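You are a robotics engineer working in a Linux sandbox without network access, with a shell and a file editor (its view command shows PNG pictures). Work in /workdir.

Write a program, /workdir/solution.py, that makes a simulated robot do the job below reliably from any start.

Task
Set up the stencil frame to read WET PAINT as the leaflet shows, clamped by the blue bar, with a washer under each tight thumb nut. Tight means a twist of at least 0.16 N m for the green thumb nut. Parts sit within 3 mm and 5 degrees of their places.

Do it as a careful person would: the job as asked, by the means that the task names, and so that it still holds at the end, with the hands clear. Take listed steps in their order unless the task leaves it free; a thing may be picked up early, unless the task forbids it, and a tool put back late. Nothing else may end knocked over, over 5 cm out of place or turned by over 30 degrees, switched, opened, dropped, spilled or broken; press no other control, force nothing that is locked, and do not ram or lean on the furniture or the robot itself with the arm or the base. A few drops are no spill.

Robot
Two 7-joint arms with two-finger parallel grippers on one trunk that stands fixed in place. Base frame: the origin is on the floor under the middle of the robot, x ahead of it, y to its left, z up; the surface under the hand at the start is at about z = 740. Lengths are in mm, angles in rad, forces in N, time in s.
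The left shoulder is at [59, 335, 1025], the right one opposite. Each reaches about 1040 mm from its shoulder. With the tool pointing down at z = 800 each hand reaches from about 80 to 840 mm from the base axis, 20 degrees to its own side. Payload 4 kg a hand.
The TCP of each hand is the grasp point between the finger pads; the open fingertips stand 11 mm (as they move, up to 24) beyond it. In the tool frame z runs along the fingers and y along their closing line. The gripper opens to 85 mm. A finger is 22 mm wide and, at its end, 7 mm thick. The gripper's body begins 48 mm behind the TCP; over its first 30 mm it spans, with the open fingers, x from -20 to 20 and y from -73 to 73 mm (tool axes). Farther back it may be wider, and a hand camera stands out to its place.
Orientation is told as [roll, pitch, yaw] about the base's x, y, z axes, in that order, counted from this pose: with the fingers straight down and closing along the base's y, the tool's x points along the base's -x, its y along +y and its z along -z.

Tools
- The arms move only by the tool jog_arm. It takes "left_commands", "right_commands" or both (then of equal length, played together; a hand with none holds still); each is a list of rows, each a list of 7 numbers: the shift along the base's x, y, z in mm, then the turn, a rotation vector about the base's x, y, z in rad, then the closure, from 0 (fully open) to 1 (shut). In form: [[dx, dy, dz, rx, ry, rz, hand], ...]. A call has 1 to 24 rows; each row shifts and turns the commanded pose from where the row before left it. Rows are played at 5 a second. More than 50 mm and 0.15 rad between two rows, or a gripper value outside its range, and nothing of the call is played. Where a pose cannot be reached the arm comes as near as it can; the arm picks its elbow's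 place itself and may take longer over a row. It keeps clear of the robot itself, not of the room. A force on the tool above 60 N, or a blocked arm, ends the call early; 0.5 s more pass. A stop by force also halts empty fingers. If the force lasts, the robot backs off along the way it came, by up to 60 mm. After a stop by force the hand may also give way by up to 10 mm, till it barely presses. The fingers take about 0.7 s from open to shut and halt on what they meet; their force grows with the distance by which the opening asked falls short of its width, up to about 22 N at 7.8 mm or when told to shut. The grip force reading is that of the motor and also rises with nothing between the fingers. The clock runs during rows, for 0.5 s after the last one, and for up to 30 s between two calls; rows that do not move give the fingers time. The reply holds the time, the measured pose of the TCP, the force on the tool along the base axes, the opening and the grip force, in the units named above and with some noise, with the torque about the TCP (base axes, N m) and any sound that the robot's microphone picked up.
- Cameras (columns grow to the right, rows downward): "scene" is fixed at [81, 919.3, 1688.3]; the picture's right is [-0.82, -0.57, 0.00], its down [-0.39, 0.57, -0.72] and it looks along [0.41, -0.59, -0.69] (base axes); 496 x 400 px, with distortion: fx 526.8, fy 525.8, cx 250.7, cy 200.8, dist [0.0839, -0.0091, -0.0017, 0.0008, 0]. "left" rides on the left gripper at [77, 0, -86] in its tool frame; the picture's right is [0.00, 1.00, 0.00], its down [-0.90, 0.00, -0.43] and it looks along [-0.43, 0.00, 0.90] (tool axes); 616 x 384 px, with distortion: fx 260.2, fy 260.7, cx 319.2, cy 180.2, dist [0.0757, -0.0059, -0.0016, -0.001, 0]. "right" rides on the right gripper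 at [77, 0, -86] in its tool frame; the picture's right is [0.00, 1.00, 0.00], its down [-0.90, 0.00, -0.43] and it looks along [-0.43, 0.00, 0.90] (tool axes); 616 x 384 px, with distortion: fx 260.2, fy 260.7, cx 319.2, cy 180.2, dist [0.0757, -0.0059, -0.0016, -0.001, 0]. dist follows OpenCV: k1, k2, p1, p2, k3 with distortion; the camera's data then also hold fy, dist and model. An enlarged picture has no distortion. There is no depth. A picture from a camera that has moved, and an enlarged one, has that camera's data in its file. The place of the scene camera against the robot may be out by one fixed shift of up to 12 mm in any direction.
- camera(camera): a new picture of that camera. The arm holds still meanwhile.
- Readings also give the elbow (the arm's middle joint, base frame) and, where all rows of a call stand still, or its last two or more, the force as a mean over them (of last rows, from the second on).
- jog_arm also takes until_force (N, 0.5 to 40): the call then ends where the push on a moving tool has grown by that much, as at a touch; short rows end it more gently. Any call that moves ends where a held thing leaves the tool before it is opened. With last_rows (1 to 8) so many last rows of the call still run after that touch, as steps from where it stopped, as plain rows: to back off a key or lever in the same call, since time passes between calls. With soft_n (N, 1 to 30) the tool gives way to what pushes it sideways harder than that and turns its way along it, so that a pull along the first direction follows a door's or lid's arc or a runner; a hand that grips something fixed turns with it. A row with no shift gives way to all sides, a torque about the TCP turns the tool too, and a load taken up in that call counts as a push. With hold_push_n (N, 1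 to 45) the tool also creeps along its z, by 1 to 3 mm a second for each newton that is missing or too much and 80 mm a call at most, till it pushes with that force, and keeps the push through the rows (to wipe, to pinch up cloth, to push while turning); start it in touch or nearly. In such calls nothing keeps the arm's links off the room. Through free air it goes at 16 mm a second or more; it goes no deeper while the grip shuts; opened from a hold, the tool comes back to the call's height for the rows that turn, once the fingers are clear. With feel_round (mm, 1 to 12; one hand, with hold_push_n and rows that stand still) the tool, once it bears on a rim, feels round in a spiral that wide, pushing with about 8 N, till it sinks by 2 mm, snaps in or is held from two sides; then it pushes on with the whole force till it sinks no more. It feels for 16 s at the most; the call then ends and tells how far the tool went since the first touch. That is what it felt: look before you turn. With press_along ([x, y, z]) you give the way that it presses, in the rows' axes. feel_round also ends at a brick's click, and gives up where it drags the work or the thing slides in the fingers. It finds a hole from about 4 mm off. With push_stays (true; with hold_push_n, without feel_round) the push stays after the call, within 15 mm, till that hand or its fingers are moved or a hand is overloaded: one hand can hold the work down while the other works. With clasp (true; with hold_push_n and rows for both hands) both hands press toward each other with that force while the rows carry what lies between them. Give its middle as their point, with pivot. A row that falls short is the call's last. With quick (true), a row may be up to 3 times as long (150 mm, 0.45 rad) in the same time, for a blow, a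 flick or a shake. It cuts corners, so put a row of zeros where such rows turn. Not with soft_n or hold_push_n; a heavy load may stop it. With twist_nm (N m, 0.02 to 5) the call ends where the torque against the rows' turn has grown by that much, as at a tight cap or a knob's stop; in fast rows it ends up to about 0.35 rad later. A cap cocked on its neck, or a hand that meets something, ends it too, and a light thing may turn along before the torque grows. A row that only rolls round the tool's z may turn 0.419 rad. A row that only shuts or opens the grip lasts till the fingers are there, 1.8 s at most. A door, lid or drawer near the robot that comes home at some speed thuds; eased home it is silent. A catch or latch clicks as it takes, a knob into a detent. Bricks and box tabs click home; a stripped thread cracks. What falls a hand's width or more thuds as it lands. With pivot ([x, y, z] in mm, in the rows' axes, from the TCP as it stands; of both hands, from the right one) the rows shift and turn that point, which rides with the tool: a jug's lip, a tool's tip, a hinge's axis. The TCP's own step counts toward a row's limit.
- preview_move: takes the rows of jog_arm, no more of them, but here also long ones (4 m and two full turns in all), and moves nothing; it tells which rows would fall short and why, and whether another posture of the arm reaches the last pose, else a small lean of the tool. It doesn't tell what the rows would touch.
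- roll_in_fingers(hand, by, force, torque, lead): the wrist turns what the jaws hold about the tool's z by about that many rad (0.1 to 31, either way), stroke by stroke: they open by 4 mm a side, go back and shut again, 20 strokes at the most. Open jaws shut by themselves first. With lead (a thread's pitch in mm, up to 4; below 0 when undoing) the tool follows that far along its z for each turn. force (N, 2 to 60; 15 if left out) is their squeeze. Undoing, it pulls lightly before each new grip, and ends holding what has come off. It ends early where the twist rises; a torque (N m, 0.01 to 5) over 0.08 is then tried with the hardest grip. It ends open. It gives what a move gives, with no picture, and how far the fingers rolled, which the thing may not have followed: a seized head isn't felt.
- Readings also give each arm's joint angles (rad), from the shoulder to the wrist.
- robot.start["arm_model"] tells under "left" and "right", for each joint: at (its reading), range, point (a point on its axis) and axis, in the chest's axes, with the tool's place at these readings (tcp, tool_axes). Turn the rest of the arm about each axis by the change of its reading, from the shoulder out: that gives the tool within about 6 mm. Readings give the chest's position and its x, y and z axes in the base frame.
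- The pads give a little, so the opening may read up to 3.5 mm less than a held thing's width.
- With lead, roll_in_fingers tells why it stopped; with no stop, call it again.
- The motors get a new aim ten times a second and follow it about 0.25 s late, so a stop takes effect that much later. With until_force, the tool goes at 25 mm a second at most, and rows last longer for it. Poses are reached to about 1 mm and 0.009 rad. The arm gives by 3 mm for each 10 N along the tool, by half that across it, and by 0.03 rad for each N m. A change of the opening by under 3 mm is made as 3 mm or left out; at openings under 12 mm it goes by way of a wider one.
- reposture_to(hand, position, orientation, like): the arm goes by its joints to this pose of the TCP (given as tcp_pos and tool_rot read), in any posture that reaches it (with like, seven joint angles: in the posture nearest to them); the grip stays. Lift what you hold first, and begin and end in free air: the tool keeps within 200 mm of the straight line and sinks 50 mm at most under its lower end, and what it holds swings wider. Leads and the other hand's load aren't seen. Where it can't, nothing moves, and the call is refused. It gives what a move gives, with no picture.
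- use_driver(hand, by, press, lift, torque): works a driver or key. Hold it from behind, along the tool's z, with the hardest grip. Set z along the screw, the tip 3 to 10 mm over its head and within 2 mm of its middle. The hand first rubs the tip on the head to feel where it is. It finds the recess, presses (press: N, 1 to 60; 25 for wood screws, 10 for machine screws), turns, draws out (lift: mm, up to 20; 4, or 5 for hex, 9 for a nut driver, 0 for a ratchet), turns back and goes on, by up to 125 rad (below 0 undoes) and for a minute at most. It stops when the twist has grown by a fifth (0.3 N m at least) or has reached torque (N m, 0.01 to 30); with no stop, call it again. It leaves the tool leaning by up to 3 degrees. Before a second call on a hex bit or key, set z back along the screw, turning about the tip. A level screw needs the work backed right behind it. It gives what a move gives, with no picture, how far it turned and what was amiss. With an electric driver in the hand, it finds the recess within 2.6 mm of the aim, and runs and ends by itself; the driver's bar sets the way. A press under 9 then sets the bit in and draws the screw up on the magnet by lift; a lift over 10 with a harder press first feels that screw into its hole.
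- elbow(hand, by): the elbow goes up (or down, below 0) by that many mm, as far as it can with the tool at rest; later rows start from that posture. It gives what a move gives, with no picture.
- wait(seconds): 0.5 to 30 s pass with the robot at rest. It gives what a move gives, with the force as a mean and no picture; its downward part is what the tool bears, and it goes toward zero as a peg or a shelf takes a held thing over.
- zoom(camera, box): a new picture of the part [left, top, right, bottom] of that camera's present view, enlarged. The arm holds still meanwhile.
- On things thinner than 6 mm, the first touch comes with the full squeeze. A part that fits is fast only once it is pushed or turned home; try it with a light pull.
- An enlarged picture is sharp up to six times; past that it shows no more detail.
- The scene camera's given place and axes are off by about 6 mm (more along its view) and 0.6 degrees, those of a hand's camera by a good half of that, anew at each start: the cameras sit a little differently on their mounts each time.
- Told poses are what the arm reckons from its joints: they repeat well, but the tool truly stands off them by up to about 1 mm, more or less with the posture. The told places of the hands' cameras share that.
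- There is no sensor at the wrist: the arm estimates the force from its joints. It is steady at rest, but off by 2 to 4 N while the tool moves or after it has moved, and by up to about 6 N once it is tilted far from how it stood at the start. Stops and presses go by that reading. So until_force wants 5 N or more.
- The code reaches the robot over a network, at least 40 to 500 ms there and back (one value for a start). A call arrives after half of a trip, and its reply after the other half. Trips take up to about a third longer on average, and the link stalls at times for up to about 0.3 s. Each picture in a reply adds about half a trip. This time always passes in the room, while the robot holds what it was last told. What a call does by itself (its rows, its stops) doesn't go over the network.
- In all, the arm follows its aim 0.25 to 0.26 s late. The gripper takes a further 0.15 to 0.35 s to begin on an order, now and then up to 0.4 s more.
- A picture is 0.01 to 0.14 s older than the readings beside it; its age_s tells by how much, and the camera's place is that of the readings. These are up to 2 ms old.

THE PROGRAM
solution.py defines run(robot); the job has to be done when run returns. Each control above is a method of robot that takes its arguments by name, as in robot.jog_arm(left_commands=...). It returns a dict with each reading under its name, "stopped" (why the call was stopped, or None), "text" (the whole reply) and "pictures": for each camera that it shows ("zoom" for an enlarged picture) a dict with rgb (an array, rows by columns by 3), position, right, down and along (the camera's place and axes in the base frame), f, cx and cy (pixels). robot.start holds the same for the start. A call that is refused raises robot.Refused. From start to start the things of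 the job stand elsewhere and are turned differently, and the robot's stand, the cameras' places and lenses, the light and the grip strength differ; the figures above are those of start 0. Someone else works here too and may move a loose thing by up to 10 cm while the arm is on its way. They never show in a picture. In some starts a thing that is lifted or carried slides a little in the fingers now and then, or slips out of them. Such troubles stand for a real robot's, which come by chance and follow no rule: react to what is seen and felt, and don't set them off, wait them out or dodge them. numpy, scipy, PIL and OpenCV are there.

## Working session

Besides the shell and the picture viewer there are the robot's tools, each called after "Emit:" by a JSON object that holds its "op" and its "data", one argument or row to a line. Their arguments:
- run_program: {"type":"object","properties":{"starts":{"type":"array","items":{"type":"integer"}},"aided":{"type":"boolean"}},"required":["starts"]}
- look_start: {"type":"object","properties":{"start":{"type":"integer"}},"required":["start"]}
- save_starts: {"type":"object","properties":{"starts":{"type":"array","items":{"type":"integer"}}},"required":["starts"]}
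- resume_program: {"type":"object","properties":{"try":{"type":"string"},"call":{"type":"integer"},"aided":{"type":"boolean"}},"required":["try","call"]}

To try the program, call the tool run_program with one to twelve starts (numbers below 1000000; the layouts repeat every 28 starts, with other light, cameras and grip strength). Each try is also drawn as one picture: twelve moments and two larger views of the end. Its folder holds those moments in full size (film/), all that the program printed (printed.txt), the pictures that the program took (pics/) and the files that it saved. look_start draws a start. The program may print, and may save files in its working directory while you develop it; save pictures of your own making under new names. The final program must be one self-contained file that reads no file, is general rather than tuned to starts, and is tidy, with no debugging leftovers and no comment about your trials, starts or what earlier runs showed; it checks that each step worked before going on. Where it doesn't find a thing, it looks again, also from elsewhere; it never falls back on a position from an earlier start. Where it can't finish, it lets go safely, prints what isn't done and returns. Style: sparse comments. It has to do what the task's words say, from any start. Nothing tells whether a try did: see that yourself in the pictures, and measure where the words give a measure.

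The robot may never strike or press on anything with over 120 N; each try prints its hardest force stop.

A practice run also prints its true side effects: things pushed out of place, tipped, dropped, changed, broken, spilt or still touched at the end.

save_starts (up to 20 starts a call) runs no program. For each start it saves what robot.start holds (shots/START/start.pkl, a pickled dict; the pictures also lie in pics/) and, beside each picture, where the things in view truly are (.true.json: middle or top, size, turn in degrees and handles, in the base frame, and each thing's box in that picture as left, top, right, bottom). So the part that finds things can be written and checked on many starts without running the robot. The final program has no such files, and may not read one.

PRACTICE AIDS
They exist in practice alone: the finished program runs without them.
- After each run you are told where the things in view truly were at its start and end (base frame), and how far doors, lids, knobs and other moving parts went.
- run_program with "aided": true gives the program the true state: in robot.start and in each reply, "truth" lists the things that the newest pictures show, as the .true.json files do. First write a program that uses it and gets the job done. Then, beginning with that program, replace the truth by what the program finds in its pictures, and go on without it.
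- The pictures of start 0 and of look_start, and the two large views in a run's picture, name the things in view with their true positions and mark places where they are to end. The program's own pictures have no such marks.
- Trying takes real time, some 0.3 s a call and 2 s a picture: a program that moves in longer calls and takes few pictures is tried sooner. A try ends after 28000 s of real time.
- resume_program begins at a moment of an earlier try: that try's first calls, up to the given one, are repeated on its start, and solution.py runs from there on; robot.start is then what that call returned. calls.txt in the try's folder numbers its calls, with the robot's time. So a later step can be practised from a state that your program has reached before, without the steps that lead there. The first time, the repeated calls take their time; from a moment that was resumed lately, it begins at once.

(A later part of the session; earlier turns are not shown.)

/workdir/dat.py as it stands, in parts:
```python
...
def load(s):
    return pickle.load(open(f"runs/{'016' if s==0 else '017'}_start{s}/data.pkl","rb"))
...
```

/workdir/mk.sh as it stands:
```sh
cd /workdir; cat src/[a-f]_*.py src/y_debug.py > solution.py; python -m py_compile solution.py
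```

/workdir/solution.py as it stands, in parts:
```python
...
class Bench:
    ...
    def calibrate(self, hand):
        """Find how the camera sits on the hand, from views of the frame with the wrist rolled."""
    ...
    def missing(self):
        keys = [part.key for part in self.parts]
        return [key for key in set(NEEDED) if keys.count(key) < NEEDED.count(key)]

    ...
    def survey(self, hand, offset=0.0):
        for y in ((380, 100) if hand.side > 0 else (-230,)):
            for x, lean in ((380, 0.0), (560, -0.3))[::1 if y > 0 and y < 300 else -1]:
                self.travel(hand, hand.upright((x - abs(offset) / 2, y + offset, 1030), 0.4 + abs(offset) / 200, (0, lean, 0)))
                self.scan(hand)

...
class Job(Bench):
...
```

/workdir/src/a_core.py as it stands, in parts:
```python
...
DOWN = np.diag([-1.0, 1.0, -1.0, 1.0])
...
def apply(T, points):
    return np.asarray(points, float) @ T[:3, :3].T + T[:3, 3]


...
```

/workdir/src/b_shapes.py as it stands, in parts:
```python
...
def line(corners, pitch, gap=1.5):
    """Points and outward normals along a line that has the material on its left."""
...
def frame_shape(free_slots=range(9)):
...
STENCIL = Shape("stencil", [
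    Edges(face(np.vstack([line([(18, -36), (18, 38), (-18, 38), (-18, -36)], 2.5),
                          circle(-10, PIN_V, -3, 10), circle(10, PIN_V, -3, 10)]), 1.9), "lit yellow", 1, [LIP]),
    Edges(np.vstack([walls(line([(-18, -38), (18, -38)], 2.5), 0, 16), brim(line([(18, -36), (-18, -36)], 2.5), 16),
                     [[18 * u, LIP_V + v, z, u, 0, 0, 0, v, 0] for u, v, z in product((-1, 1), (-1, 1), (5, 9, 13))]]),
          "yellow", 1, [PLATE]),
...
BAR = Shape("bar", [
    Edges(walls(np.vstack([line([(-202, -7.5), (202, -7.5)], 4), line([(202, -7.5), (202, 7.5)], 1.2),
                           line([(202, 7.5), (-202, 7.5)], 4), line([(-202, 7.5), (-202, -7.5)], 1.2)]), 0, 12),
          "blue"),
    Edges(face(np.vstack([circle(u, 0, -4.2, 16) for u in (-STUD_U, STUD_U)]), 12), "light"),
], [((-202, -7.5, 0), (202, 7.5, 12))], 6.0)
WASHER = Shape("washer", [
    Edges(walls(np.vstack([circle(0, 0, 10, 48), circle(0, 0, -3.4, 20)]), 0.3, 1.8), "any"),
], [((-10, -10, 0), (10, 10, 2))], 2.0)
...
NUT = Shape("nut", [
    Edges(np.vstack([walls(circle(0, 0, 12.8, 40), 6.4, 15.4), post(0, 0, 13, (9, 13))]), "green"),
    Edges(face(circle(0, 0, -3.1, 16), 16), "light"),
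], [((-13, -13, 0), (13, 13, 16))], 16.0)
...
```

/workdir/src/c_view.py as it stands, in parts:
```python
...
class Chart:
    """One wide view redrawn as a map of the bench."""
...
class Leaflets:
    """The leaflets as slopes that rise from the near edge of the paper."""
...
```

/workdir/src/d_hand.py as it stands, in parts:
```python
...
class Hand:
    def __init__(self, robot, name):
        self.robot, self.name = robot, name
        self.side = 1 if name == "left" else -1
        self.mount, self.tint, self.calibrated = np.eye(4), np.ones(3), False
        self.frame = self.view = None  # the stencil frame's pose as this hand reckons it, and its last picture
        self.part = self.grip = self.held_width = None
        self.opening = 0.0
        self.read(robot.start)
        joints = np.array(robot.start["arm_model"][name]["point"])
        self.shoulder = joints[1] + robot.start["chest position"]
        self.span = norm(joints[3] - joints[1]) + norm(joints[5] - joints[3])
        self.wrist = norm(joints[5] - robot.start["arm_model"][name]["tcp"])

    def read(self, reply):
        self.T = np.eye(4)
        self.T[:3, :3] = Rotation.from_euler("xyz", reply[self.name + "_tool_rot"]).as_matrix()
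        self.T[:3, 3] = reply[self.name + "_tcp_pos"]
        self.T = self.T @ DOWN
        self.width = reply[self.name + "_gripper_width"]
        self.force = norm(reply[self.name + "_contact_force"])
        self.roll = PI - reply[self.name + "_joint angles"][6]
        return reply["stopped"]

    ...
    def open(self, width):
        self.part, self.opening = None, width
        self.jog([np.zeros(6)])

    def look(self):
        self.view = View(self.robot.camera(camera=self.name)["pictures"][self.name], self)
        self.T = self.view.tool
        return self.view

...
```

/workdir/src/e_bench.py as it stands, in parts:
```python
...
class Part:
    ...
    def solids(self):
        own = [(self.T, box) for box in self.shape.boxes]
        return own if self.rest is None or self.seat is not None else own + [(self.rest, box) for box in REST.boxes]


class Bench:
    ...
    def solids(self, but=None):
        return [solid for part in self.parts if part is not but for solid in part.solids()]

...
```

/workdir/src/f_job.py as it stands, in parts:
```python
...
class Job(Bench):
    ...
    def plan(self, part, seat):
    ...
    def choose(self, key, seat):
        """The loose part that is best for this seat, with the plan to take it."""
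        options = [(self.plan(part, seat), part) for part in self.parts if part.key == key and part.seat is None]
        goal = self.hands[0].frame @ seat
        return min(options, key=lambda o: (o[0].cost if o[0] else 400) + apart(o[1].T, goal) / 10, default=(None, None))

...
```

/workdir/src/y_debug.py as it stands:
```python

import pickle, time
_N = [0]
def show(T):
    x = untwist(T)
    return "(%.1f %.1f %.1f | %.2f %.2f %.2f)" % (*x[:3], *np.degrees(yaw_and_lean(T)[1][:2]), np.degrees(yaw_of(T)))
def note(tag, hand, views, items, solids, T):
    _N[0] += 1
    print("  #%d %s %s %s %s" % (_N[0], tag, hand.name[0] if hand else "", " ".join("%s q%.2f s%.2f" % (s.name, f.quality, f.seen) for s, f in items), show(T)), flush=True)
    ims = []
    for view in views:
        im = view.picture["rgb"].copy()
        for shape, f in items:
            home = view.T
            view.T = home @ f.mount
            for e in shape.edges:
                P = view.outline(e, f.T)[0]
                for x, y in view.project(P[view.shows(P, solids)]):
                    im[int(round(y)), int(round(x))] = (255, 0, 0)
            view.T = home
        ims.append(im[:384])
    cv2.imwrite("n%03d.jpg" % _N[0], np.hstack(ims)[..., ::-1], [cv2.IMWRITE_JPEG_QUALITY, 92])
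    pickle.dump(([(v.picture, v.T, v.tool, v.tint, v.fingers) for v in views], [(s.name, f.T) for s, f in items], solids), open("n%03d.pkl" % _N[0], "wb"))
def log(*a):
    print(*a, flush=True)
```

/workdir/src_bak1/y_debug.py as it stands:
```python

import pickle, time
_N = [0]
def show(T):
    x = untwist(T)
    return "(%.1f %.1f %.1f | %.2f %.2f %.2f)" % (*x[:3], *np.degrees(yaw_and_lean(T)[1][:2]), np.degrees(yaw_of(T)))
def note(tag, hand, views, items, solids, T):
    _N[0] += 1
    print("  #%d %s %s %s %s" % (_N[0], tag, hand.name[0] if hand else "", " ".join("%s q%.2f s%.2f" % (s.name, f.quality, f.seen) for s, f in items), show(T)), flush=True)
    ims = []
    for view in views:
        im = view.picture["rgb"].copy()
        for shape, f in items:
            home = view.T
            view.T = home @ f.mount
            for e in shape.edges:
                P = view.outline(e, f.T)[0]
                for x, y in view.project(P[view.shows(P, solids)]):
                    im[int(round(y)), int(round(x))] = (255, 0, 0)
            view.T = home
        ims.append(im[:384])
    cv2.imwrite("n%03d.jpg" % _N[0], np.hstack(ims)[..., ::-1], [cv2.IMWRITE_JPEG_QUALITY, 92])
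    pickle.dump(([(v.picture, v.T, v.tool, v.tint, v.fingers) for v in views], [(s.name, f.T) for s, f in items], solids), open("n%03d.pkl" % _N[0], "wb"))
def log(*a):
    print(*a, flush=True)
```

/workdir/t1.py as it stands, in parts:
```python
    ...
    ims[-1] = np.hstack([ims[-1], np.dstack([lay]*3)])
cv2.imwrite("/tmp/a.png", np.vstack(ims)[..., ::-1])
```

Emit:
{"op": "run_program", "data": {
  "starts": [3]
}}

```text
start 3: the program ran to its end; ended at 63 s after 38 calls; force stops 0; side effects: none; picture: runs/025_start3/film.png
truly, at the start (base frame, mm): stencil frame middle [613.0, 160.0, 761.0], turned -90.0 degrees; letter stencil middle [739.0, 23.0, 748.0], turned -90.0 degrees; letter stencil middle [730.0, 292.0, 748.0], turned -84.0 degrees; letter stencil middle [598.0, -190.0, 748.0], turned 37.0 degrees; blank stencil middle [729.0, 163.0, 748.0], turned -106.0 degrees; letter stencil middle [685.0, 524.0, 748.0], turned -95.0 degrees; letter stencil middle [748.0, -66.0, 748.0], turned -93.0 degrees; letter stencil middle [741.0, 230.0, 748.0], turned -87.0 degrees; letter stencil middle [769.0, 387.0, 748.0], turned 51.0 degrees; letter stencil middle [719.0, 90.0, 748.0], turned -105.0 degrees; blue clamp bar middle [508.0, 174.0, 746.0], turned -98.0 degrees; steel washer middle [648.0, 465.0, 757.0], turned 90.0 degrees; steel washer middle [725.0, -131.0, 757.0], turned 99.0 degrees; green thumb nut middle [593.0, 466.0, 748.0], turned -178.0 degrees; green thumb nut middle [639.0, -113.0, 748.0], turned 4.0 degrees; orange end disc middle [570.0, -290.0, 745.0], turned 90.0 degrees
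truly, at the end (base frame, mm): stencil frame middle [613.0, 160.0, 761.0], turned -90.0 degrees; letter stencil middle [739.0, 23.0, 748.0], turned -90.0 degrees; letter stencil middle [730.0, 292.0, 748.0], turned -84.0 degrees; blank stencil middle [729.0, 163.0, 748.0], turned -106.0 degrees; letter stencil middle [685.0, 524.0, 748.0], turned -95.0 degrees; letter stencil middle [741.0, 230.0, 748.0], turned -87.0 degrees; letter stencil middle [769.0, 387.0, 748.0], turned 51.0 degrees; letter stencil middle [719.0, 90.0, 748.0], turned -105.0 degrees; blue clamp bar middle [508.0, 174.0, 746.0], turned -98.0 degrees; steel washer middle [648.0, 465.0, 757.0], turned 90.0 degrees; green thumb nut middle [593.0, 466.0, 748.0], turned -178.0 degrees; narrow blue ring middle [530.0, -505.0, 746.0], turned 90.0 degrees; narrow blue ring middle [580.0, -375.0, 746.0], turned 90.0 degrees; orange end disc middle [570.0, -290.0, 745.0], turned 90.0 degrees; long white spacer middle [660.0, -370.0, 750.0], turned 90.0 degrees; red spout cap middle [515.0, 690.0, 748.0], turned 90.0 degrees
left (400, 300, 1000) 0.5 jog-cam reading [-0.1  0.2  0. ] camera-implied minus told [-0.32  0.13  0.69] [ 0.0008  0.0012 -0.0012]
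left (400, 300, 1000) 3.5 jog-cam reading [ 0.  -0.1  0. ] camera-implied minus told [-0.39 -0.31  0.8 ] [ 0.0002  0.0001 -0.0004]
left (650, 300, 900) 3.5 jog-cam reading [ 0.3  0.1 -0.4] camera-implied minus told [-0.3  -0.33  0.41] [ 0.0001  0.0023 -0.0013]
left (650, 0, 900) 1.5 jog-cam reading [0.1 0.  0.1] camera-implied minus told [-0.05 -0.11  0.86] [ 0.0013  0.0013 -0.0015]
left (350, 0, 900) 1.5 jog-cam reading [-0.5  0.1  0. ] camera-implied minus told [-0.09 -0.13  0.73] [ 0.0012  0.0011 -0.0009]
left (350, 400, 900) 1.5 jog-cam reading [ 0.  -0.1  0. ] camera-implied minus told [-0.33 -0.25  1.  ] [0.0004 0.001  0.0005]
right (400, 300, 1000) 0.5 jog-cam reading [0.1 0.3 0. ] camera-implied minus told [-0.42 -1.04 -0.46] [ 0.0009  0.0005 -0.0003]
right (400, 300, 1000) 3.5 jog-cam reading [0.  0.1 0. ] camera-implied minus told [-0.65 -1.16 -0.24] [ 0.0001  0.0017 -0.0013]
right (650, 300, 900) 3.5 jog-cam reading [ 0.3  0.2 -0.5] camera-implied minus told [-0.31 -0.81 -0.66] [ 0.0012  0.0009 -0.001 ]
right (650, 0, 900) 1.5 jog-cam reading [ 0.   0.2 -0.3] camera-implied minus told [-0.41 -0.95 -1.07] [ 0.0012  0.0011 -0.0002]
right (350, 0, 900) 1.5 jog-cam reading [-0.5  0.   0.2] camera-implied minus told [-0.68 -1.55 -0.27] [ 0.0012  0.0012 -0.0002]
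right (350, 400, 900) 1.5 jog-cam reading [ 0.  -0.1 -0.1] camera-implied minus told [-0.79 -1.4  -0.54] [ 0.0014  0.0015 -0.0016]
```

```bash
cd /workdir && python - <<'EOF'
s = open("src/d_hand.py").read()
def rep(a, b):
    global s
    assert s.count(a) == 1, a
    s = s.replace(a, b)
rep('''        self.opening = 0.0
''', '''        self.opening, self.bias = 0.0, np.zeros(3)  # bias: the tool's place by the camera's data, less its told place
''')
rep('''reply[self.name + "_tcp_pos"]
''', '''reply[self.name + "_tcp_pos"] + self.bias
''')
rep('''        self.T = self.view.tool
''', '''        self.bias = self.bias + 0.6 * (self.view.tool - self.T)[:3, 3]
        self.T = self.view.tool
''')
open("src/d_hand.py", "w").write(s)
EOF
cat lay.py | head -40; python - <<'EOF'
import pickle, json, glob
d = pickle.load(open("/workdir/runs/017_start1/data.pkl", "rb"))
print(type(d), len(d), [type(x) for x in (d if isinstance(d, (list, tuple)) else d.values())][:4])
x = d[0] if isinstance(d, (list, tuple)) else list(d.items())[0]
print(str(x)[:300])
for f in glob.glob("/workdir/shots/1/pics/*scene*.true.json"):
    for t in (lambda j: j if isinstance(j, list) else j.get("things", j))(json.load(open(f))): print(str(t)[:200])
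EOF
```

```text
import json,glob,pickle,sys
import numpy as np
from PIL import Image, ImageDraw
def things(s):
    T={}
    for c in ("scene","left","right"):
        for t in json.load(open(f"shots/{s}/pics/000_{c}.true.json"))["things"]:
            T[(t["name"],tuple(t["centre"]))]=t
    return list(T.values())
if __name__=="__main__":
  S=range(14)
  M=Image.new("RGB",(4*480,4*280),"white");d=ImageDraw.Draw(M)
  for k,s in enumerate(S):
    ox,oy=(k%4)*480,(k//4)*280
    f=lambda p:(ox+240-(p[1]-100)*0.36,oy+275-(p[0]-250)*0.36)
    d.rectangle([ox,oy,ox+479,oy+279],outline="black");d.text((ox+3,oy+3),str(s),fill="black")
    d.line([f((250,0)),f((1000,0))],fill="#ddd")
    for x in (400,600,800): d.line([f((x,-500)),f((x,700))],fill="#ddd")
    for t in things(s):
        a=np.radians(t["yaw"]);u=np.array([np.cos(a),np.sin(a)]);v=np.array([-u[1],u[0]]);c=np.array(t["centre"][:2]);w,h=t["size"][0]/2,t["size"][1]/2
        col={"stencil frame":"gray","letter stencil":"orange","blank stencil":"brown","blue clamp bar":"blue","steel washer":"black","green thumb nut":"green"}.get(t["name"],"red")
        P=[c+w*u+h*v,c-w*u+h*v,c-w*u-h*v,c+w*u-h*v]
        d.polygon([f(p) for p in P],outline=col)
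        if "stencil" in t["name"]: d.line([f(P[2]),f(P[3])],fill=col,width=3)
    print(s,[(t["name"],t["centre"],t["yaw"],t["size"]) for t in things(s) if t["name"] in("stencil frame","blue clamp bar") or ("stencil" not in t["name"] and "washer" not in t["name"] and "green" not in t["name"])], len([t for t in things(s) if t["name"].endswith("stencil")]))
  M.save("/tmp/lay.png")
<class 'tuple'> 2 [<class 'list'>, <class 'list'>]
[('L1', 'left', 0.0, {'position': array([471.9, 230.2, 990.4]), 'right': array([8.e-04, 1.e+00, 0.e+00]), 'down': array([ 6.633e-01, -5.000e-04,  7.483e-01]), 'along': array([ 7.483e-01, -5.000e-04, -6.633e-01]), 'f': 260.2, 'cx': 319.2, 'cy': 180.2, 'fy': 260.7, 'dist': array([ 0.0757, -0.0059, -0.
{'name': 'stencil frame', 'centre': [576.0, 231.0, 761.0], 'size': [412.0, 92.0, 43.0], 'yaw': -89.0, 'tilt': 0, 'foot_top_z': [740.0, 783.0], 'box': [200, 197, 324, 305]}
{'name': 'letter stencil', 'centre': [696.0, 81.0, 748.0], 'size': [36.0, 76.0, 16.0], 'yaw': -94.0, 'tilt': 0, 'foot_top_z': [740.0, 756.0], 'box': [249, 196, 278, 212]}
{'name': 'letter stencil', 'centre': [681.0, 337.0, 748.0], 'size': [36.0, 76.0, 16.0], 'yaw': -91.0, 'tilt': 0, 'foot_top_z': [740.0, 756.0], 'box': [191, 245, 224, 265]}
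{'name': 'letter stencil', 'centre': [770.0, -80.0, 748.0], 'size': [36.0, 76.0, 16.0], 'yaw': 55.0, 'tilt': 0, 'foot_top_z': [740.0, 756.0], 'box': [264, 161, 285, 179]}
{'name': 'blank stencil', 'centre': [697.0, 195.0, 748.0], 'size': [36.0, 76.0, 16.0], 'yaw': -92.0, 'tilt': 0, 'foot_top_z': [740.0, 756.0], 'box': [223, 215, 253, 233]}
{'name': 'letter stencil', 'centre': [761.0, 503.0, 748.0], 'size': [36.0, 76.0, 16.0], 'yaw': 53.0, 'tilt': 0, 'foot_top_z': [740.0, 756.0], 'box': [125, 263, 145, 293]}
{'name': 'letter stencil', 'centre': [689.0, 15.0, 748.0], 'size': [36.0, 76.0, 16.0], 'yaw': -101.0, 'tilt': 0, 'foot_top_z': [740.0, 756.0], 'box': [265, 186, 293, 202]}
{'name': 'letter stencil', 'centre': [689.0, 256.0, 748.0], 'size': [36.0, 76.0, 16.0], 'yaw': -84.0, 'tilt': 0, 'foot_top_z': [740.0, 756.0], 'box': [210, 228, 242, 246]}
{'name': 'letter stencil', 'centre': [686.0, 396.0, 748.0], 'size': [36.0, 76.0, 16.0], 'yaw': -85.0, 'tilt': 0, 'foot_top_z': [740.0, 756.0], 'box': [173, 257, 207, 277]}
{'name': 'letter stencil', 'centre': [693.0, 139.0, 748.0], 'size': [36.0, 76.0, 16.0], 'yaw': -89.0, 'tilt': 0, 'foot_top_z': [740.0, 756.0], 'box': [237, 206, 268, 222]}
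{'name': 'blue clamp bar', 'centre': [397.0, 197.0, 746.0], 'size': [404.0, 15.0, 12.0], 'yaw': -81.0, 'tilt': 0, 'foot_top_z': [740.0, 752.0], 'box': [300, 220, 368, 329]}
{'name': 'steel washer', 'centre': [653.0, 508.0, 757.0], 'size': [20.0, 20.0, 2.0], 'yaw': 59.0, 'tilt': 0, 'foot_top_z': [756.0, 758.0], 'box': [161, 292, 171, 299]}
{'name': 'steel washer', 'centre': [632.0, -83.0, 757.0], 'size': [20.0, 20.0, 2.0], 'yaw': 86.0, 'tilt': 0, 'foot_top_z': [756.0, 758.0], 'box': [310, 179, 318, 183]}
{'name': 'green thumb nut', 'centre': [593.0, 572.0, 748.0], 'size': [26.0, 26.0, 16.0], 'yaw': -135.0, 'tilt': 0, 'foot_top_z': [740.0, 756.0], 'box': [158, 322, 172, 334]}
{'name': 'green thumb nut', 'centre': [507.0, -52.0, 748.0], 'size': [26.0, 26.0, 16.0], 'yaw': 99.0, 'tilt': 0, 'foot_top_z': [740.0, 756.0], 'box': [342, 198, 352, 206]}
{'name': 'orange end disc', 'centre': [520.0, -240.0, 745.0], 'size': [40.0, 40.0, 10.0], 'yaw': 90.0, 'tilt': 0, 'foot_top_z': [740.0, 750.0], 'box': [366, 168, 380, 178]}
```

```bash
cd /workdir && cat >> src/y_debug.py <<'EOF'

def dump(job):
    hands = [{k: v for k, v in vars(h).items() if k not in ("robot", "view", "part")} for h in job.hands]
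    parts = [(p.shape.name, p.T, p.key, p.rest) for p in job.parts]
    pickle.dump((hands, parts, vars(job.leaflets), [(c.view.picture, c.view.T, c.view.tint, c.paper, c.shown) for c in job.charts]), open("state.pkl", "wb"))
EOF
cat > /tmp/exp.py <<'EOF'

def run(robot):
    import io, contextlib
    job = Job(robot)
    with contextlib.redirect_stdout(open("log.txt", "w")):
        for hand in job.hands:
            job.calibrate(hand)
            job.survey(hand)
    dump(job)
    print("missing", job.missing(), len(job.parts))
EOF
sh mk.sh; cat /tmp/exp.py >> solution.py
```

```text
(no output)
```

Emit:
{"op": "run_program", "data": {
  "starts": [28,29,30,31,32,33,35,37,38,40]
}}

```text
start 28: the program ran to its end; ended at 69 s after 52 calls; force stops 0; side effects: none; picture: runs/026_start28/film.png
truly, at the start (base frame, mm): stencil frame middle [566.0, 131.0, 761.0], turned -94.0 degrees; letter stencil middle [684.0, -20.0, 748.0], turned -97.0 degrees; letter stencil middle [683.0, 238.0, 748.0], turned -83.0 degrees; letter stencil middle [743.0, -167.0, 748.0], turned -96.0 degrees; blank stencil middle [698.0, 125.0, 748.0], turned -89.0 degrees; letter stencil middle [813.0, 348.0, 748.0], turned 72.0 degrees; letter stencil middle [683.0, -99.0, 748.0], turned -85.0 degrees; letter stencil middle [685.0, 179.0, 748.0], turned -92.0 degrees; letter stencil middle [719.0, 329.0, 748.0], turned 8.0 degrees; letter stencil middle [698.0, 48.0, 748.0], turned -82.0 degrees; blue clamp bar middle [376.0, 69.0, 746.0], turned 101.0 degrees; steel washer middle [611.0, 423.0, 757.0], turned 82.0 degrees; steel washer middle [496.0, -147.0, 757.0], turned 90.0 degrees; green thumb nut middle [613.0, 509.0, 748.0], turned -25.0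 degrees; green thumb nut middle [544.0, -200.0, 748.0], turned -59.0 degrees; washer rest middle [496.0, -147.0, 748.0], turned -90.0 degrees
truly, at the end (base frame, mm): stencil frame middle [566.0, 131.0, 761.0], turned -94.0 degrees; letter stencil middle [684.0, -20.0, 748.0], turned -97.0 degrees; letter stencil middle [683.0, 238.0, 748.0], turned -83.0 degrees; letter stencil middle [743.0, -167.0, 748.0], turned -96.0 degrees; blank stencil middle [698.0, 125.0, 748.0], turned -89.0 degrees; letter stencil middle [813.0, 348.0, 748.0], turned 72.0 degrees; letter stencil middle [683.0, -99.0, 748.0], turned -85.0 degrees; letter stencil middle [685.0, 179.0, 748.0], turned -92.0 degrees; letter stencil middle [719.0, 329.0, 748.0], turned 8.0 degrees; letter stencil middle [698.0, 48.0, 748.0], turned -82.0 degrees; blue clamp bar middle [376.0, 69.0, 746.0], turned 101.0 degrees; steel washer middle [611.0, 423.0, 757.0], turned 82.0 degrees; steel washer middle [496.0, -147.0, 757.0], turned 90.0 degrees; green thumb nut middle [613.0, 509.0, 748.0], turned -25.0 degrees; green thumb nut middle [544.0, -200.0, 748.0], turned -59.0 degrees; washer rest middle [496.0, -147.0, 748.0], turned -90.0 degrees
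missing [] 14

start 29: the program ran to its end; ended at 69 s after 50 calls; force stops 0; side effects: none; picture: runs/026_start29/film.png
truly, at the start (base frame, mm): stencil frame middle [576.0, 231.0, 761.0], turned -89.0 degrees; letter stencil middle [696.0, 80.0, 748.0], turned -94.0 degrees; letter stencil middle [681.0, 337.0, 748.0], turned -91.0 degrees; letter stencil middle [770.0, -81.0, 748.0], turned 55.0 degrees; blank stencil middle [697.0, 195.0, 748.0], turned -92.0 degrees; letter stencil middle [761.0, 502.0, 748.0], turned 53.0 degrees; letter stencil middle [689.0, 15.0, 748.0], turned -101.0 degrees; letter stencil middle [689.0, 256.0, 748.0], turned -84.0 degrees; letter stencil middle [686.0, 396.0, 748.0], turned -85.0 degrees; letter stencil middle [693.0, 138.0, 748.0], turned -89.0 degrees; blue clamp bar middle [397.0, 197.0, 746.0], turned -82.0 degrees; steel washer middle [653.0, 508.0, 757.0], turned 59.0 degrees; steel washer middle [632.0, -83.0, 757.0], turned 86.0 degrees; green thumb nut middle [594.0, 572.0, 748.0], turned -135.0 degrees; green thumb nut middle [507.0, -52.0, 748.0], turned 99.0 degrees; orange end disc middle [520.0, -240.0, 745.0], turned 90.0 degrees
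truly, at the end (base frame, mm): stencil frame middle [576.0, 231.0, 761.0], turned -89.0 degrees; letter stencil middle [696.0, 80.0, 748.0], turned -94.0 degrees; letter stencil middle [681.0, 337.0, 748.0], turned -91.0 degrees; letter stencil middle [770.0, -81.0, 748.0], turned 55.0 degrees; blank stencil middle [697.0, 195.0, 748.0], turned -92.0 degrees; letter stencil middle [761.0, 502.0, 748.0], turned 53.0 degrees; letter stencil middle [689.0, 15.0, 748.0], turned -101.0 degrees; letter stencil middle [689.0, 256.0, 748.0], turned -84.0 degrees; letter stencil middle [686.0, 396.0, 748.0], turned -85.0 degrees; letter stencil middle [693.0, 138.0, 748.0], turned -89.0 degrees; blue clamp bar middle [397.0, 197.0, 746.0], turned -82.0 degrees; steel washer middle [653.0, 508.0, 757.0], turned 59.0 degrees; steel washer middle [632.0, -83.0, 757.0], turned 86.0 degrees; green thumb nut middle [594.0, 572.0, 748.0], turned -135.0 degrees; green thumb nut middle [507.0, -52.0, 748.0], turned 99.0 degrees; orange end disc middle [520.0, -240.0, 745.0], turned 90.0 degrees
missing [] 14

start 30: the program ran to its end; ended at 89 s after 52 calls; force stops 0; side effects: none; picture: runs/026_start30/film.png
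truly, at the start (base frame, mm): stencil frame middle [622.0, 143.0, 761.0], turned -89.0 degrees; letter stencil middle [754.0, 18.0, 748.0], turned -93.0 degrees; letter stencil middle [732.0, 309.0, 748.0], turned -87.0 degrees; letter stencil middle [759.0, -162.0, 748.0], turned 53.0 degrees; blank stencil middle [742.0, 165.0, 748.0], turned -91.0 degrees; letter stencil middle [754.0, 489.0, 748.0], turned 80.0 degrees; letter stencil middle [734.0, -76.0, 748.0], turned -64.0 degrees; letter stencil middle [731.0, 237.0, 748.0], turned -115.0 degrees; letter stencil middle [737.0, 397.0, 748.0], turned -96.0 degrees; letter stencil middle [747.0, 102.0, 748.0], turned 96.0 degrees; blue clamp bar middle [536.0, 65.0, 746.0], turned -92.0 degrees; steel washer middle [638.0, 411.0, 757.0], turned 80.0 degrees; steel washer middle [650.0, -151.0, 757.0], turned 78.0 degrees; green thumb nut middle [601.0, 486.0, 748.0], turned 116.0 degrees; green thumb nut middle [598.0, -133.0, 748.0], turned 90.0 degrees; orange end disc middle [570.0, -290.0, 745.0], turned 90.0 degrees
truly, at the end (base frame, mm): stencil frame middle [622.0, 143.0, 761.0], turned -89.0 degrees; letter stencil middle [754.0, 18.0, 748.0], turned -93.0 degrees; letter stencil middle [732.0, 309.0, 748.0], turned -87.0 degrees; letter stencil middle [759.0, -162.0, 748.0], turned 53.0 degrees; blank stencil middle [742.0, 165.0, 748.0], turned -91.0 degrees; letter stencil middle [754.0, 489.0, 748.0], turned 80.0 degrees; letter stencil middle [734.0, -76.0, 748.0], turned -64.0 degrees; letter stencil middle [731.0, 237.0, 748.0], turned -115.0 degrees; letter stencil middle [737.0, 397.0, 748.0], turned -96.0 degrees; letter stencil middle [747.0, 102.0, 748.0], turned 96.0 degrees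; blue clamp bar middle [536.0, 65.0, 746.0], turned -92.0 degrees; steel washer middle [638.0, 411.0, 757.0], turned 80.0 degrees; steel washer middle [650.0, -151.0, 757.0], turned 78.0 degrees; green thumb nut middle [601.0, 486.0, 748.0], turned 116.0 degrees; green thumb nut middle [598.0, -133.0, 748.0], turned 90.0 degrees; orange end disc middle [570.0, -290.0, 745.0], turned 90.0 degrees
missing [] 14

start 31: the program ran to its end; ended at 78 s after 52 calls; force stops 0; side effects: none; picture: runs/026_start31/film.png
truly, at the start (base frame, mm): stencil frame middle [613.0, 160.0, 761.0], turned -90.0 degrees; letter stencil middle [739.0, 23.0, 748.0], turned -90.0 degrees; letter stencil middle [730.0, 292.0, 748.0], turned -84.0 degrees; letter stencil middle [598.0, -190.0, 748.0], turned 37.0 degrees; blank stencil middle [729.0, 163.0, 748.0], turned -106.0 degrees; letter stencil middle [685.0, 523.0, 748.0], turned -95.0 degrees; letter stencil middle [748.0, -66.0, 748.0], turned -93.0 degrees; letter stencil middle [741.0, 230.0, 748.0], turned -87.0 degrees; letter stencil middle [769.0, 387.0, 748.0], turned 51.0 degrees; letter stencil middle [719.0, 90.0, 748.0], turned -105.0 degrees; blue clamp bar middle [508.0, 174.0, 746.0], turned -98.0 degrees; steel washer middle [649.0, 465.0, 757.0], turned 90.0 degrees; steel washer middle [725.0, -132.0, 757.0], turned 99.0 degrees; green thumb nut middle [593.0, 465.0, 748.0], turned -179.0 degrees; green thumb nut middle [639.0, -114.0, 748.0], turned 4.0 degrees; orange end disc middle [570.0, -290.0, 745.0], turned 90.0 degrees
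truly, at the end (base frame, mm): stencil frame middle [613.0, 160.0, 761.0], turned -90.0 degrees; letter stencil middle [739.0, 23.0, 748.0], turned -90.0 degrees; letter stencil middle [730.0, 292.0, 748.0], turned -84.0 degrees; letter stencil middle [598.0, -190.0, 748.0], turned 37.0 degrees; blank stencil middle [729.0, 163.0, 748.0], turned -106.0 degrees; letter stencil middle [685.0, 523.0, 748.0], turned -95.0 degrees; letter stencil middle [748.0, -66.0, 748.0], turned -93.0 degrees; letter stencil middle [741.0, 230.0, 748.0], turned -87.0 degrees; letter stencil middle [769.0, 387.0, 748.0], turned 51.0 degrees; letter stencil middle [719.0, 90.0, 748.0], turned -105.0 degrees; blue clamp bar middle [508.0, 174.0, 746.0], turned -98.0 degrees; steel washer middle [649.0, 465.0, 757.0], turned 90.0 degrees; steel washer middle [725.0, -132.0, 757.0], turned 99.0 degrees; green thumb nut middle [593.0, 465.0, 748.0], turned -179.0 degrees; green thumb nut middle [639.0, -114.0, 748.0], turned 4.0 degrees; orange end disc middle [570.0, -290.0, 745.0], turned 90.0 degrees
missing [] 14

start 32: the program ran to its end; ended at 70 s after 52 calls; force stops 0; side effects: none; picture: runs/026_start32/film.png
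truly, at the start (base frame, mm): stencil frame middle [563.0, 210.0, 761.0], turned -90.0 degrees; letter stencil middle [682.0, 72.0, 748.0], turned -92.0 degrees; letter stencil middle [674.0, 355.0, 748.0], turned -89.0 degrees; letter stencil middle [855.0, -39.0, 748.0], turned -160.0 degrees; blank stencil middle [668.0, 199.0, 748.0], turned -87.0 degrees; letter stencil middle [598.0, 535.0, 748.0], turned 84.0 degrees; letter stencil middle [673.0, -52.0, 748.0], turned -13.0 degrees; letter stencil middle [675.0, 290.0, 748.0], turned -95.0 degrees; letter stencil middle [684.0, 457.0, 748.0], turned 174.0 degrees; letter stencil middle [685.0, 137.0, 748.0], turned -84.0 degrees; blue clamp bar middle [465.0, 230.0, 746.0], turned -93.0 degrees; steel washer middle [532.0, 467.0, 757.0], turned 111.0 degrees; steel washer middle [574.0, -96.0, 757.0], turned 89.0 degrees; green thumb nut middle [442.0, 530.0, 748.0], turned 144.0 degrees; green thumb nut middle [502.0, -49.0, 748.0], turned 107.0 degrees; washer rest middle [574.0, -96.0, 748.0], turned -91.0 degrees
truly, at the end (base frame, mm): stencil frame middle [563.0, 210.0, 761.0], turned -90.0 degrees; letter stencil middle [682.0, 72.0, 748.0], turned -92.0 degrees; letter stencil middle [674.0, 355.0, 748.0], turned -89.0 degrees; letter stencil middle [855.0, -39.0, 748.0], turned -160.0 degrees; blank stencil middle [668.0, 199.0, 748.0], turned -87.0 degrees; letter stencil middle [598.0, 535.0, 748.0], turned 84.0 degrees; letter stencil middle [673.0, -52.0, 748.0], turned -13.0 degrees; letter stencil middle [675.0, 290.0, 748.0], turned -95.0 degrees; letter stencil middle [684.0, 457.0, 748.0], turned 174.0 degrees; letter stencil middle [685.0, 137.0, 748.0], turned -84.0 degrees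; blue clamp bar middle [465.0, 230.0, 746.0], turned -93.0 degrees; steel washer middle [532.0, 467.0, 757.0], turned 111.0 degrees; steel washer middle [574.0, -96.0, 757.0], turned 89.0 degrees; green thumb nut middle [442.0, 530.0, 748.0], turned 144.0 degrees; green thumb nut middle [502.0, -49.0, 748.0], turned 107.0 degrees; orange end disc middle [520.0, -240.0, 745.0], turned 90.0 degrees
missing [] 14

start 33: the program ran to its end; ended at 87 s after 53 calls; force stops 0; side effects: none; picture: runs/026_start33/film.png
truly, at the start (base frame, mm): stencil frame middle [607.0, 184.0, 761.0], turned -89.0 degrees; letter stencil middle [740.0, 13.0, 748.0], turned -83.0 degrees; letter stencil middle [718.0, 289.0, 748.0], turned -81.0 degrees; letter stencil middle [788.0, -196.0, 748.0], turned -118.0 degrees; blank stencil middle [735.0, 153.0, 748.0], turned -100.0 degrees; letter stencil middle [711.0, 490.0, 748.0], turned 4.0 degrees; letter stencil middle [736.0, -53.0, 748.0], turned -97.0 degrees; letter stencil middle [718.0, 222.0, 748.0], turned -80.0 degrees; letter stencil middle [758.0, 387.0, 748.0], turned 104.0 degrees; letter stencil middle [715.0, 74.0, 748.0], turned 97.0 degrees; blue clamp bar middle [499.0, 166.0, 746.0], turned -81.0 degrees; steel washer middle [520.0, 443.0, 757.0], turned 68.0 degrees; steel washer middle [556.0, -135.0, 757.0], turned 89.0 degrees; green thumb nut middle [557.0, 506.0, 748.0], turned 53.0 degrees; green thumb nut middle [640.0, -104.0, 748.0], turned -61.0 degrees; washer rest middle [556.0, -135.0, 748.0], turned -91.0 degrees
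truly, at the end (base frame, mm): stencil frame middle [607.0, 184.0, 761.0], turned -89.0 degrees; letter stencil middle [740.0, 13.0, 748.0], turned -83.0 degrees; letter stencil middle [718.0, 289.0, 748.0], turned -81.0 degrees; letter stencil middle [788.0, -196.0, 748.0], turned -118.0 degrees; blank stencil middle [735.0, 153.0, 748.0], turned -100.0 degrees; letter stencil middle [711.0, 490.0, 748.0], turned 4.0 degrees; letter stencil middle [736.0, -53.0, 748.0], turned -97.0 degrees; letter stencil middle [718.0, 222.0, 748.0], turned -80.0 degrees; letter stencil middle [758.0, 387.0, 748.0], turned 104.0 degrees; letter stencil middle [715.0, 74.0, 748.0], turned 97.0 degrees; blue clamp bar middle [499.0, 166.0, 746.0], turned -81.0 degrees; steel washer middle [520.0, 443.0, 757.0], turned 68.0 degrees; steel washer middle [556.0, -135.0, 757.0], turned 89.0 degrees; green thumb nut middle [557.0, 506.0, 748.0], turned 53.0 degrees; green thumb nut middle [640.0, -104.0, 748.0], turned -61.0 degrees; washer rest middle [556.0, -135.0, 748.0], turned -91.0 degrees
missing [] 14

start 35: the program ran to its end; ended at 79 s after 54 calls; force stops 0; side effects: none; picture: runs/026_start35/film.png
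truly, at the start (base frame, mm): stencil frame middle [568.0, 108.0, 761.0], turned -91.0 degrees; letter stencil middle [680.0, -29.0, 748.0], turned -94.0 degrees; letter stencil middle [684.0, 251.0, 748.0], turned -97.0 degrees; letter stencil middle [676.0, -215.0, 748.0], turned 167.0 degrees; blank stencil middle [693.0, 113.0, 748.0], turned -76.0 degrees; letter stencil middle [689.0, 400.0, 748.0], turned 96.0 degrees; letter stencil middle [701.0, -104.0, 748.0], turned -89.0 degrees; letter stencil middle [674.0, 191.0, 748.0], turned -86.0 degrees; letter stencil middle [696.0, 326.0, 748.0], turned -83.0 degrees; letter stencil middle [690.0, 31.0, 748.0], turned -90.0 degrees; blue clamp bar middle [447.0, 147.0, 746.0], turned -95.0 degrees; steel washer middle [589.0, 409.0, 757.0], turned 71.0 degrees; steel washer middle [608.0, -171.0, 757.0], turned 116.0 degrees; green thumb nut middle [526.0, 424.0, 748.0], turned 109.0 degrees; green thumb nut middle [452.0, -193.0, 748.0], turned -36.0 degrees; orange end disc middle [520.0, -340.0, 745.0], turned 90.0 degrees
truly, at the end (base frame, mm): stencil frame middle [568.0, 108.0, 761.0], turned -91.0 degrees; letter stencil middle [680.0, -29.0, 748.0], turned -94.0 degrees; letter stencil middle [684.0, 251.0, 748.0], turned -97.0 degrees; letter stencil middle [676.0, -215.0, 748.0], turned 167.0 degrees; blank stencil middle [693.0, 113.0, 748.0], turned -76.0 degrees; letter stencil middle [689.0, 400.0, 748.0], turned 96.0 degrees; letter stencil middle [701.0, -104.0, 748.0], turned -89.0 degrees; letter stencil middle [674.0, 191.0, 748.0], turned -86.0 degrees; letter stencil middle [696.0, 326.0, 748.0], turned -83.0 degrees; letter stencil middle [690.0, 31.0, 748.0], turned -90.0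 degrees; blue clamp bar middle [447.0, 147.0, 746.0], turned -95.0 degrees; steel washer middle [589.0, 409.0, 757.0], turned 71.0 degrees; steel washer middle [608.0, -171.0, 757.0], turned 116.0 degrees; green thumb nut middle [526.0, 424.0, 748.0], turned 109.0 degrees; green thumb nut middle [452.0, -193.0, 748.0], turned -36.0 degrees; orange end disc middle [520.0, -340.0, 745.0], turned 90.0 degrees
missing [] 14

start 37: the program ran to its end; ended at 85 s after 52 calls; force stops 0; side effects: none; picture: runs/026_start37/film.png
truly, at the start (base frame, mm): stencil frame middle [609.0, 67.0, 761.0], turned -92.0 degrees; letter stencil middle [751.0, -80.0, 748.0], turned -86.0 degrees; letter stencil middle [737.0, 205.0, 748.0], turned 95.0 degrees; letter stencil middle [731.0, -278.0, 748.0], turned 130.0 degrees; blank stencil middle [741.0, 66.0, 748.0], turned -87.0 degrees; letter stencil middle [719.0, 366.0, 748.0], turned -92.0 degrees; letter stencil middle [734.0, -184.0, 748.0], turned -78.0 degrees; letter stencil middle [753.0, 131.0, 748.0], turned -94.0 degrees; letter stencil middle [775.0, 286.0, 748.0], turned -90.0 degrees; letter stencil middle [730.0, 10.0, 748.0], turned -91.0 degrees; blue clamp bar middle [460.0, -50.0, 746.0], turned -97.0 degrees; steel washer middle [616.0, 338.0, 757.0], turned 83.0 degrees; steel washer middle [610.0, -237.0, 757.0], turned 107.0 degrees; green thumb nut middle [378.0, 273.0, 748.0], turned -67.0 degrees; green thumb nut middle [544.0, -257.0, 748.0], turned -120.0 degrees; washer rest middle [610.0, -237.0, 748.0], turned -73.0 degrees
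truly, at the end (base frame, mm): stencil frame middle [609.0, 67.0, 761.0], turned -92.0 degrees; letter stencil middle [751.0, -80.0, 748.0], turned -86.0 degrees; letter stencil middle [737.0, 205.0, 748.0], turned 95.0 degrees; letter stencil middle [731.0, -278.0, 748.0], turned 130.0 degrees; blank stencil middle [741.0, 66.0, 748.0], turned -87.0 degrees; letter stencil middle [719.0, 366.0, 748.0], turned -92.0 degrees; letter stencil middle [734.0, -184.0, 748.0], turned -78.0 degrees; letter stencil middle [753.0, 131.0, 748.0], turned -94.0 degrees; letter stencil middle [775.0, 286.0, 748.0], turned -90.0 degrees; letter stencil middle [730.0, 10.0, 748.0], turned -91.0 degrees; blue clamp bar middle [460.0, -50.0, 746.0], turned -97.0 degrees; steel washer middle [616.0, 338.0, 757.0], turned 83.0 degrees; steel washer middle [610.0, -237.0, 757.0], turned 107.0 degrees; green thumb nut middle [378.0, 273.0, 748.0], turned -67.0 degrees; green thumb nut middle [544.0, -257.0, 748.0], turned -120.0 degrees; washer rest middle [610.0, -237.0, 748.0], turned -73.0 degrees
missing [] 14

start 38: the program ran to its end; ended at 80 s after 53 calls; force stops 0; side effects: none; picture: runs/026_start38/film.png
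truly, at the start (base frame, mm): stencil frame middle [564.0, 161.0, 761.0], turned -90.0 degrees; letter stencil middle [684.0, 26.0, 748.0], turned -95.0 degrees; letter stencil middle [680.0, 297.0, 748.0], turned -86.0 degrees; letter stencil middle [804.0, -196.0, 748.0], turned 130.0 degrees; blank stencil middle [693.0, 157.0, 748.0], turned -92.0 degrees; letter stencil middle [691.0, 474.0, 748.0], turned -58.0 degrees; letter stencil middle [669.0, -94.0, 748.0], turned -116.0 degrees; letter stencil middle [678.0, 225.0, 748.0], turned -105.0 degrees; letter stencil middle [715.0, 361.0, 748.0], turned -80.0 degrees; letter stencil middle [676.0, 99.0, 748.0], turned -87.0 degrees; blue clamp bar middle [456.0, 106.0, 746.0], turned -93.0 degrees; steel washer middle [585.0, 477.0, 757.0], turned 92.0 degrees; steel washer middle [563.0, -116.0, 757.0], turned 101.0 degrees; green thumb nut middle [436.0, 380.0, 748.0], turned 80.0 degrees; green thumb nut middle [572.0, -192.0, 748.0], turned 124.0 degrees; orange end disc middle [520.0, -290.0, 745.0], turned 90.0 degrees
truly, at the end (base frame, mm): stencil frame middle [564.0, 161.0, 761.0], turned -90.0 degrees; letter stencil middle [684.0, 26.0, 748.0], turned -95.0 degrees; letter stencil middle [680.0, 297.0, 748.0], turned -86.0 degrees; letter stencil middle [804.0, -196.0, 748.0], turned 130.0 degrees; blank stencil middle [693.0, 157.0, 748.0], turned -92.0 degrees; letter stencil middle [691.0, 474.0, 748.0], turned -58.0 degrees; letter stencil middle [669.0, -94.0, 748.0], turned -116.0 degrees; letter stencil middle [678.0, 225.0, 748.0], turned -105.0 degrees; letter stencil middle [715.0, 361.0, 748.0], turned -80.0 degrees; letter stencil middle [676.0, 99.0, 748.0], turned -87.0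 degrees; blue clamp bar middle [456.0, 106.0, 746.0], turned -93.0 degrees; steel washer middle [585.0, 477.0, 757.0], turned 92.0 degrees; steel washer middle [563.0, -116.0, 757.0], turned 101.0 degrees; green thumb nut middle [436.0, 380.0, 748.0], turned 80.0 degrees; green thumb nut middle [572.0, -192.0, 748.0], turned 124.0 degrees; orange end disc middle [520.0, -290.0, 745.0], turned 90.0 degrees
missing [] 14

start 40: the program ran to its end; ended at 82 s after 55 calls; force stops 0; side effects: none; picture: runs/026_start40/film.png
truly, at the start (base frame, mm): stencil frame middle [566.0, 172.0, 761.0], turned -91.0 degrees; letter stencil middle [695.0, 17.0, 748.0], turned -99.0 degrees; letter stencil middle [677.0, 301.0, 748.0], turned -94.0 degrees; letter stencil middle [663.0, -193.0, 748.0], turned -112.0 degrees; blank stencil middle [688.0, 171.0, 748.0], turned -93.0 degrees; letter stencil middle [810.0, 484.0, 748.0], turned -117.0 degrees; letter stencil middle [671.0, -65.0, 748.0], turned -98.0 degrees; letter stencil middle [691.0, 233.0, 748.0], turned -90.0 degrees; letter stencil middle [701.0, 432.0, 748.0], turned -62.0 degrees; letter stencil middle [692.0, 108.0, 748.0], turned 81.0 degrees; blue clamp bar middle [419.0, 183.0, 746.0], turned 101.0 degrees; steel washer middle [583.0, 421.0, 757.0], turned 88.0 degrees; steel washer middle [578.0, -146.0, 757.0], turned 116.0 degrees; green thumb nut middle [403.0, 437.0, 748.0], turned -175.0 degrees; green thumb nut middle [473.0, -86.0, 748.0], turned -17.0 degrees; orange end disc middle [520.0, -290.0, 745.0], turned 90.0 degrees
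truly, at the end (base frame, mm): stencil frame middle [566.0, 172.0, 761.0], turned -91.0 degrees; letter stencil middle [695.0, 17.0, 748.0], turned -99.0 degrees; letter stencil middle [677.0, 301.0, 748.0], turned -94.0 degrees; letter stencil middle [663.0, -193.0, 748.0], turned -112.0 degrees; blank stencil middle [688.0, 171.0, 748.0], turned -93.0 degrees; letter stencil middle [810.0, 484.0, 748.0], turned -117.0 degrees; letter stencil middle [671.0, -65.0, 748.0], turned -98.0 degrees; letter stencil middle [691.0, 233.0, 748.0], turned -90.0 degrees; letter stencil middle [701.0, 432.0, 748.0], turned -62.0 degrees; letter stencil middle [692.0, 108.0, 748.0], turned 81.0 degrees; blue clamp bar middle [419.0, 183.0, 746.0], turned 101.0 degrees; steel washer middle [583.0, 421.0, 757.0], turned 88.0 degrees; steel washer middle [578.0, -146.0, 757.0], turned 116.0 degrees; green thumb nut middle [403.0, 437.0, 748.0], turned -175.0 degrees; green thumb nut middle [473.0, -86.0, 748.0], turned -17.0 degrees; orange end disc middle [520.0, -290.0, 745.0], turned 90.0 degrees
missing [] 14
```

```bash
cd /workdir && cat > tb.py <<'EOF'
import pickle, glob, sys, time
import numpy as np
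for f in sorted(glob.glob("src/[a-f]_*.py")) + ["src/y_debug.py"]: exec(open(f).read())
SH = {"stencil": STENCIL, "bar": BAR, "washer": WASHER, "nut": NUT}
def state(path):
    hands, parts, leaf, charts = pickle.load(open(path, "rb"))
    class R: pass
    job = Job.__new__(Job)
    real = Hand.__init__
    def init(self, robot, name): vars(self).update(hands[name == "right"]); self.part = self.view = None; self.robot = None
    Hand.__init__ = init
    Job.__init__(job, None)
    Hand.__init__ = real
    job.parts = []
    for name, T, key, rest in parts:
        job.parts.append(Part(SH[name], T, key if name == "stencil" else None, rest))
    job.leaflets = Leaflets.__new__(Leaflets); vars(job.leaflets).update(leaf)
    job.pics = charts
    return job
def drawmap(job, k=0.6):
    im = np.full((int(760 * k), int(1360 * k), 3), 255, np.uint8)
    f = lambda p: (int((720 - p[1]) * k), int((960 - p[0]) * k))
    for y, x in zip(Chart.YS, job.leaflets.front):
        if np.isfinite(x): cv2.line(im, f((x, y)), f((960, y)), (200, 200, 200), 2)
    def poly(T, box, col):
        (a, b, _), (c, d, _) = box
        cv2.polylines(im, [np.array([f(p) for p in apply(T, [(a, b, 0), (c, b, 0), (c, d, 0), (a, d, 0)])])], True, col, 1)
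    for box in frame_shape().boxes: poly(job.hands[0].frame, box, (90, 90, 90))
    for p in job.parts:
        for T, box in p.solids(): poly(T, box, {"stencil": (0, 140, 220), "bar": (255, 0, 0), "nut": (0, 160, 0), "washer": (0, 0, 0)}[p.shape.name])
        if p.shape is STENCIL: cv2.putText(im, p.key, f(p.T[:3, 3] + (-8, 8, 0)), 0, 0.4, (0, 0, 0))
    return im
if __name__ == "__main__":
    ims = []
    for path in sorted(glob.glob("runs/026_start*/state.pkl")):
        job = state(path); name = path.split("start")[1].split("/")[0]
        im = drawmap(job); cv2.putText(im, name, (5, 20), 0, 0.7, (0, 0, 0)); ims.append(im)
        print(name, "shoulder", np.round(job.hands[0].shoulder), round(job.hands[0].span), round(job.hands[0].wrist))
        for key, seat in job.steps:
            t = time.time(); plan, part = job.choose(key, seat)
            if plan is None or plan.cost > 45: print("   ", repr(key), show(part.T), plan and (round(plan.cost), plan.hand.name, show(plan.grasp @ DOWN), plan.seat is not None), "%.1fs" % (time.time() - t))
            part.seat = seat; part.T = job.hands[0].frame @ seat
    while len(ims) % 2: ims.append(ims[0] * 0)
    cv2.imwrite("/tmp/a.png", np.vstack([np.hstack(ims[i:i + 2]) for i in range(0, len(ims), 2)]))
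EOF
python tb.py
```

```text
28 shoulder [  60.  335. 1025.] 735 310
    'P' (814.1 347.9 740.4 | -0.47 -0.80 72.00) None 0.0s
29 shoulder [  60.  335. 1025.] 735 310
    'P' (760.2 502.5 739.5 | 1.34 -0.38 53.40) None 0.0s
30 shoulder [  58.  335. 1025.] 735 310
31 shoulder [  60.  335. 1025.] 735 310
32 shoulder [  64.  326. 1025.] 735 310
    'T' (855.4 -39.7 739.5 | 1.20 -0.57 -158.95) (155, 'right', '(8.9 -37.0 31.1 | 0.00 28.65 0.00)', False) 0.0s
33 shoulder [  59.  336. 1025.] 735 310
35 shoulder [  61.  335. 1025.] 735 310
37 shoulder [  60.  335. 1025.] 735 310
38 shoulder [  58.  335. 1025.] 735 310
    'T' (804.6 -197.4 738.7 | -1.44 -1.32 130.10) None 0.0s
40 shoulder [  60.  335. 1025.] 735 310
```

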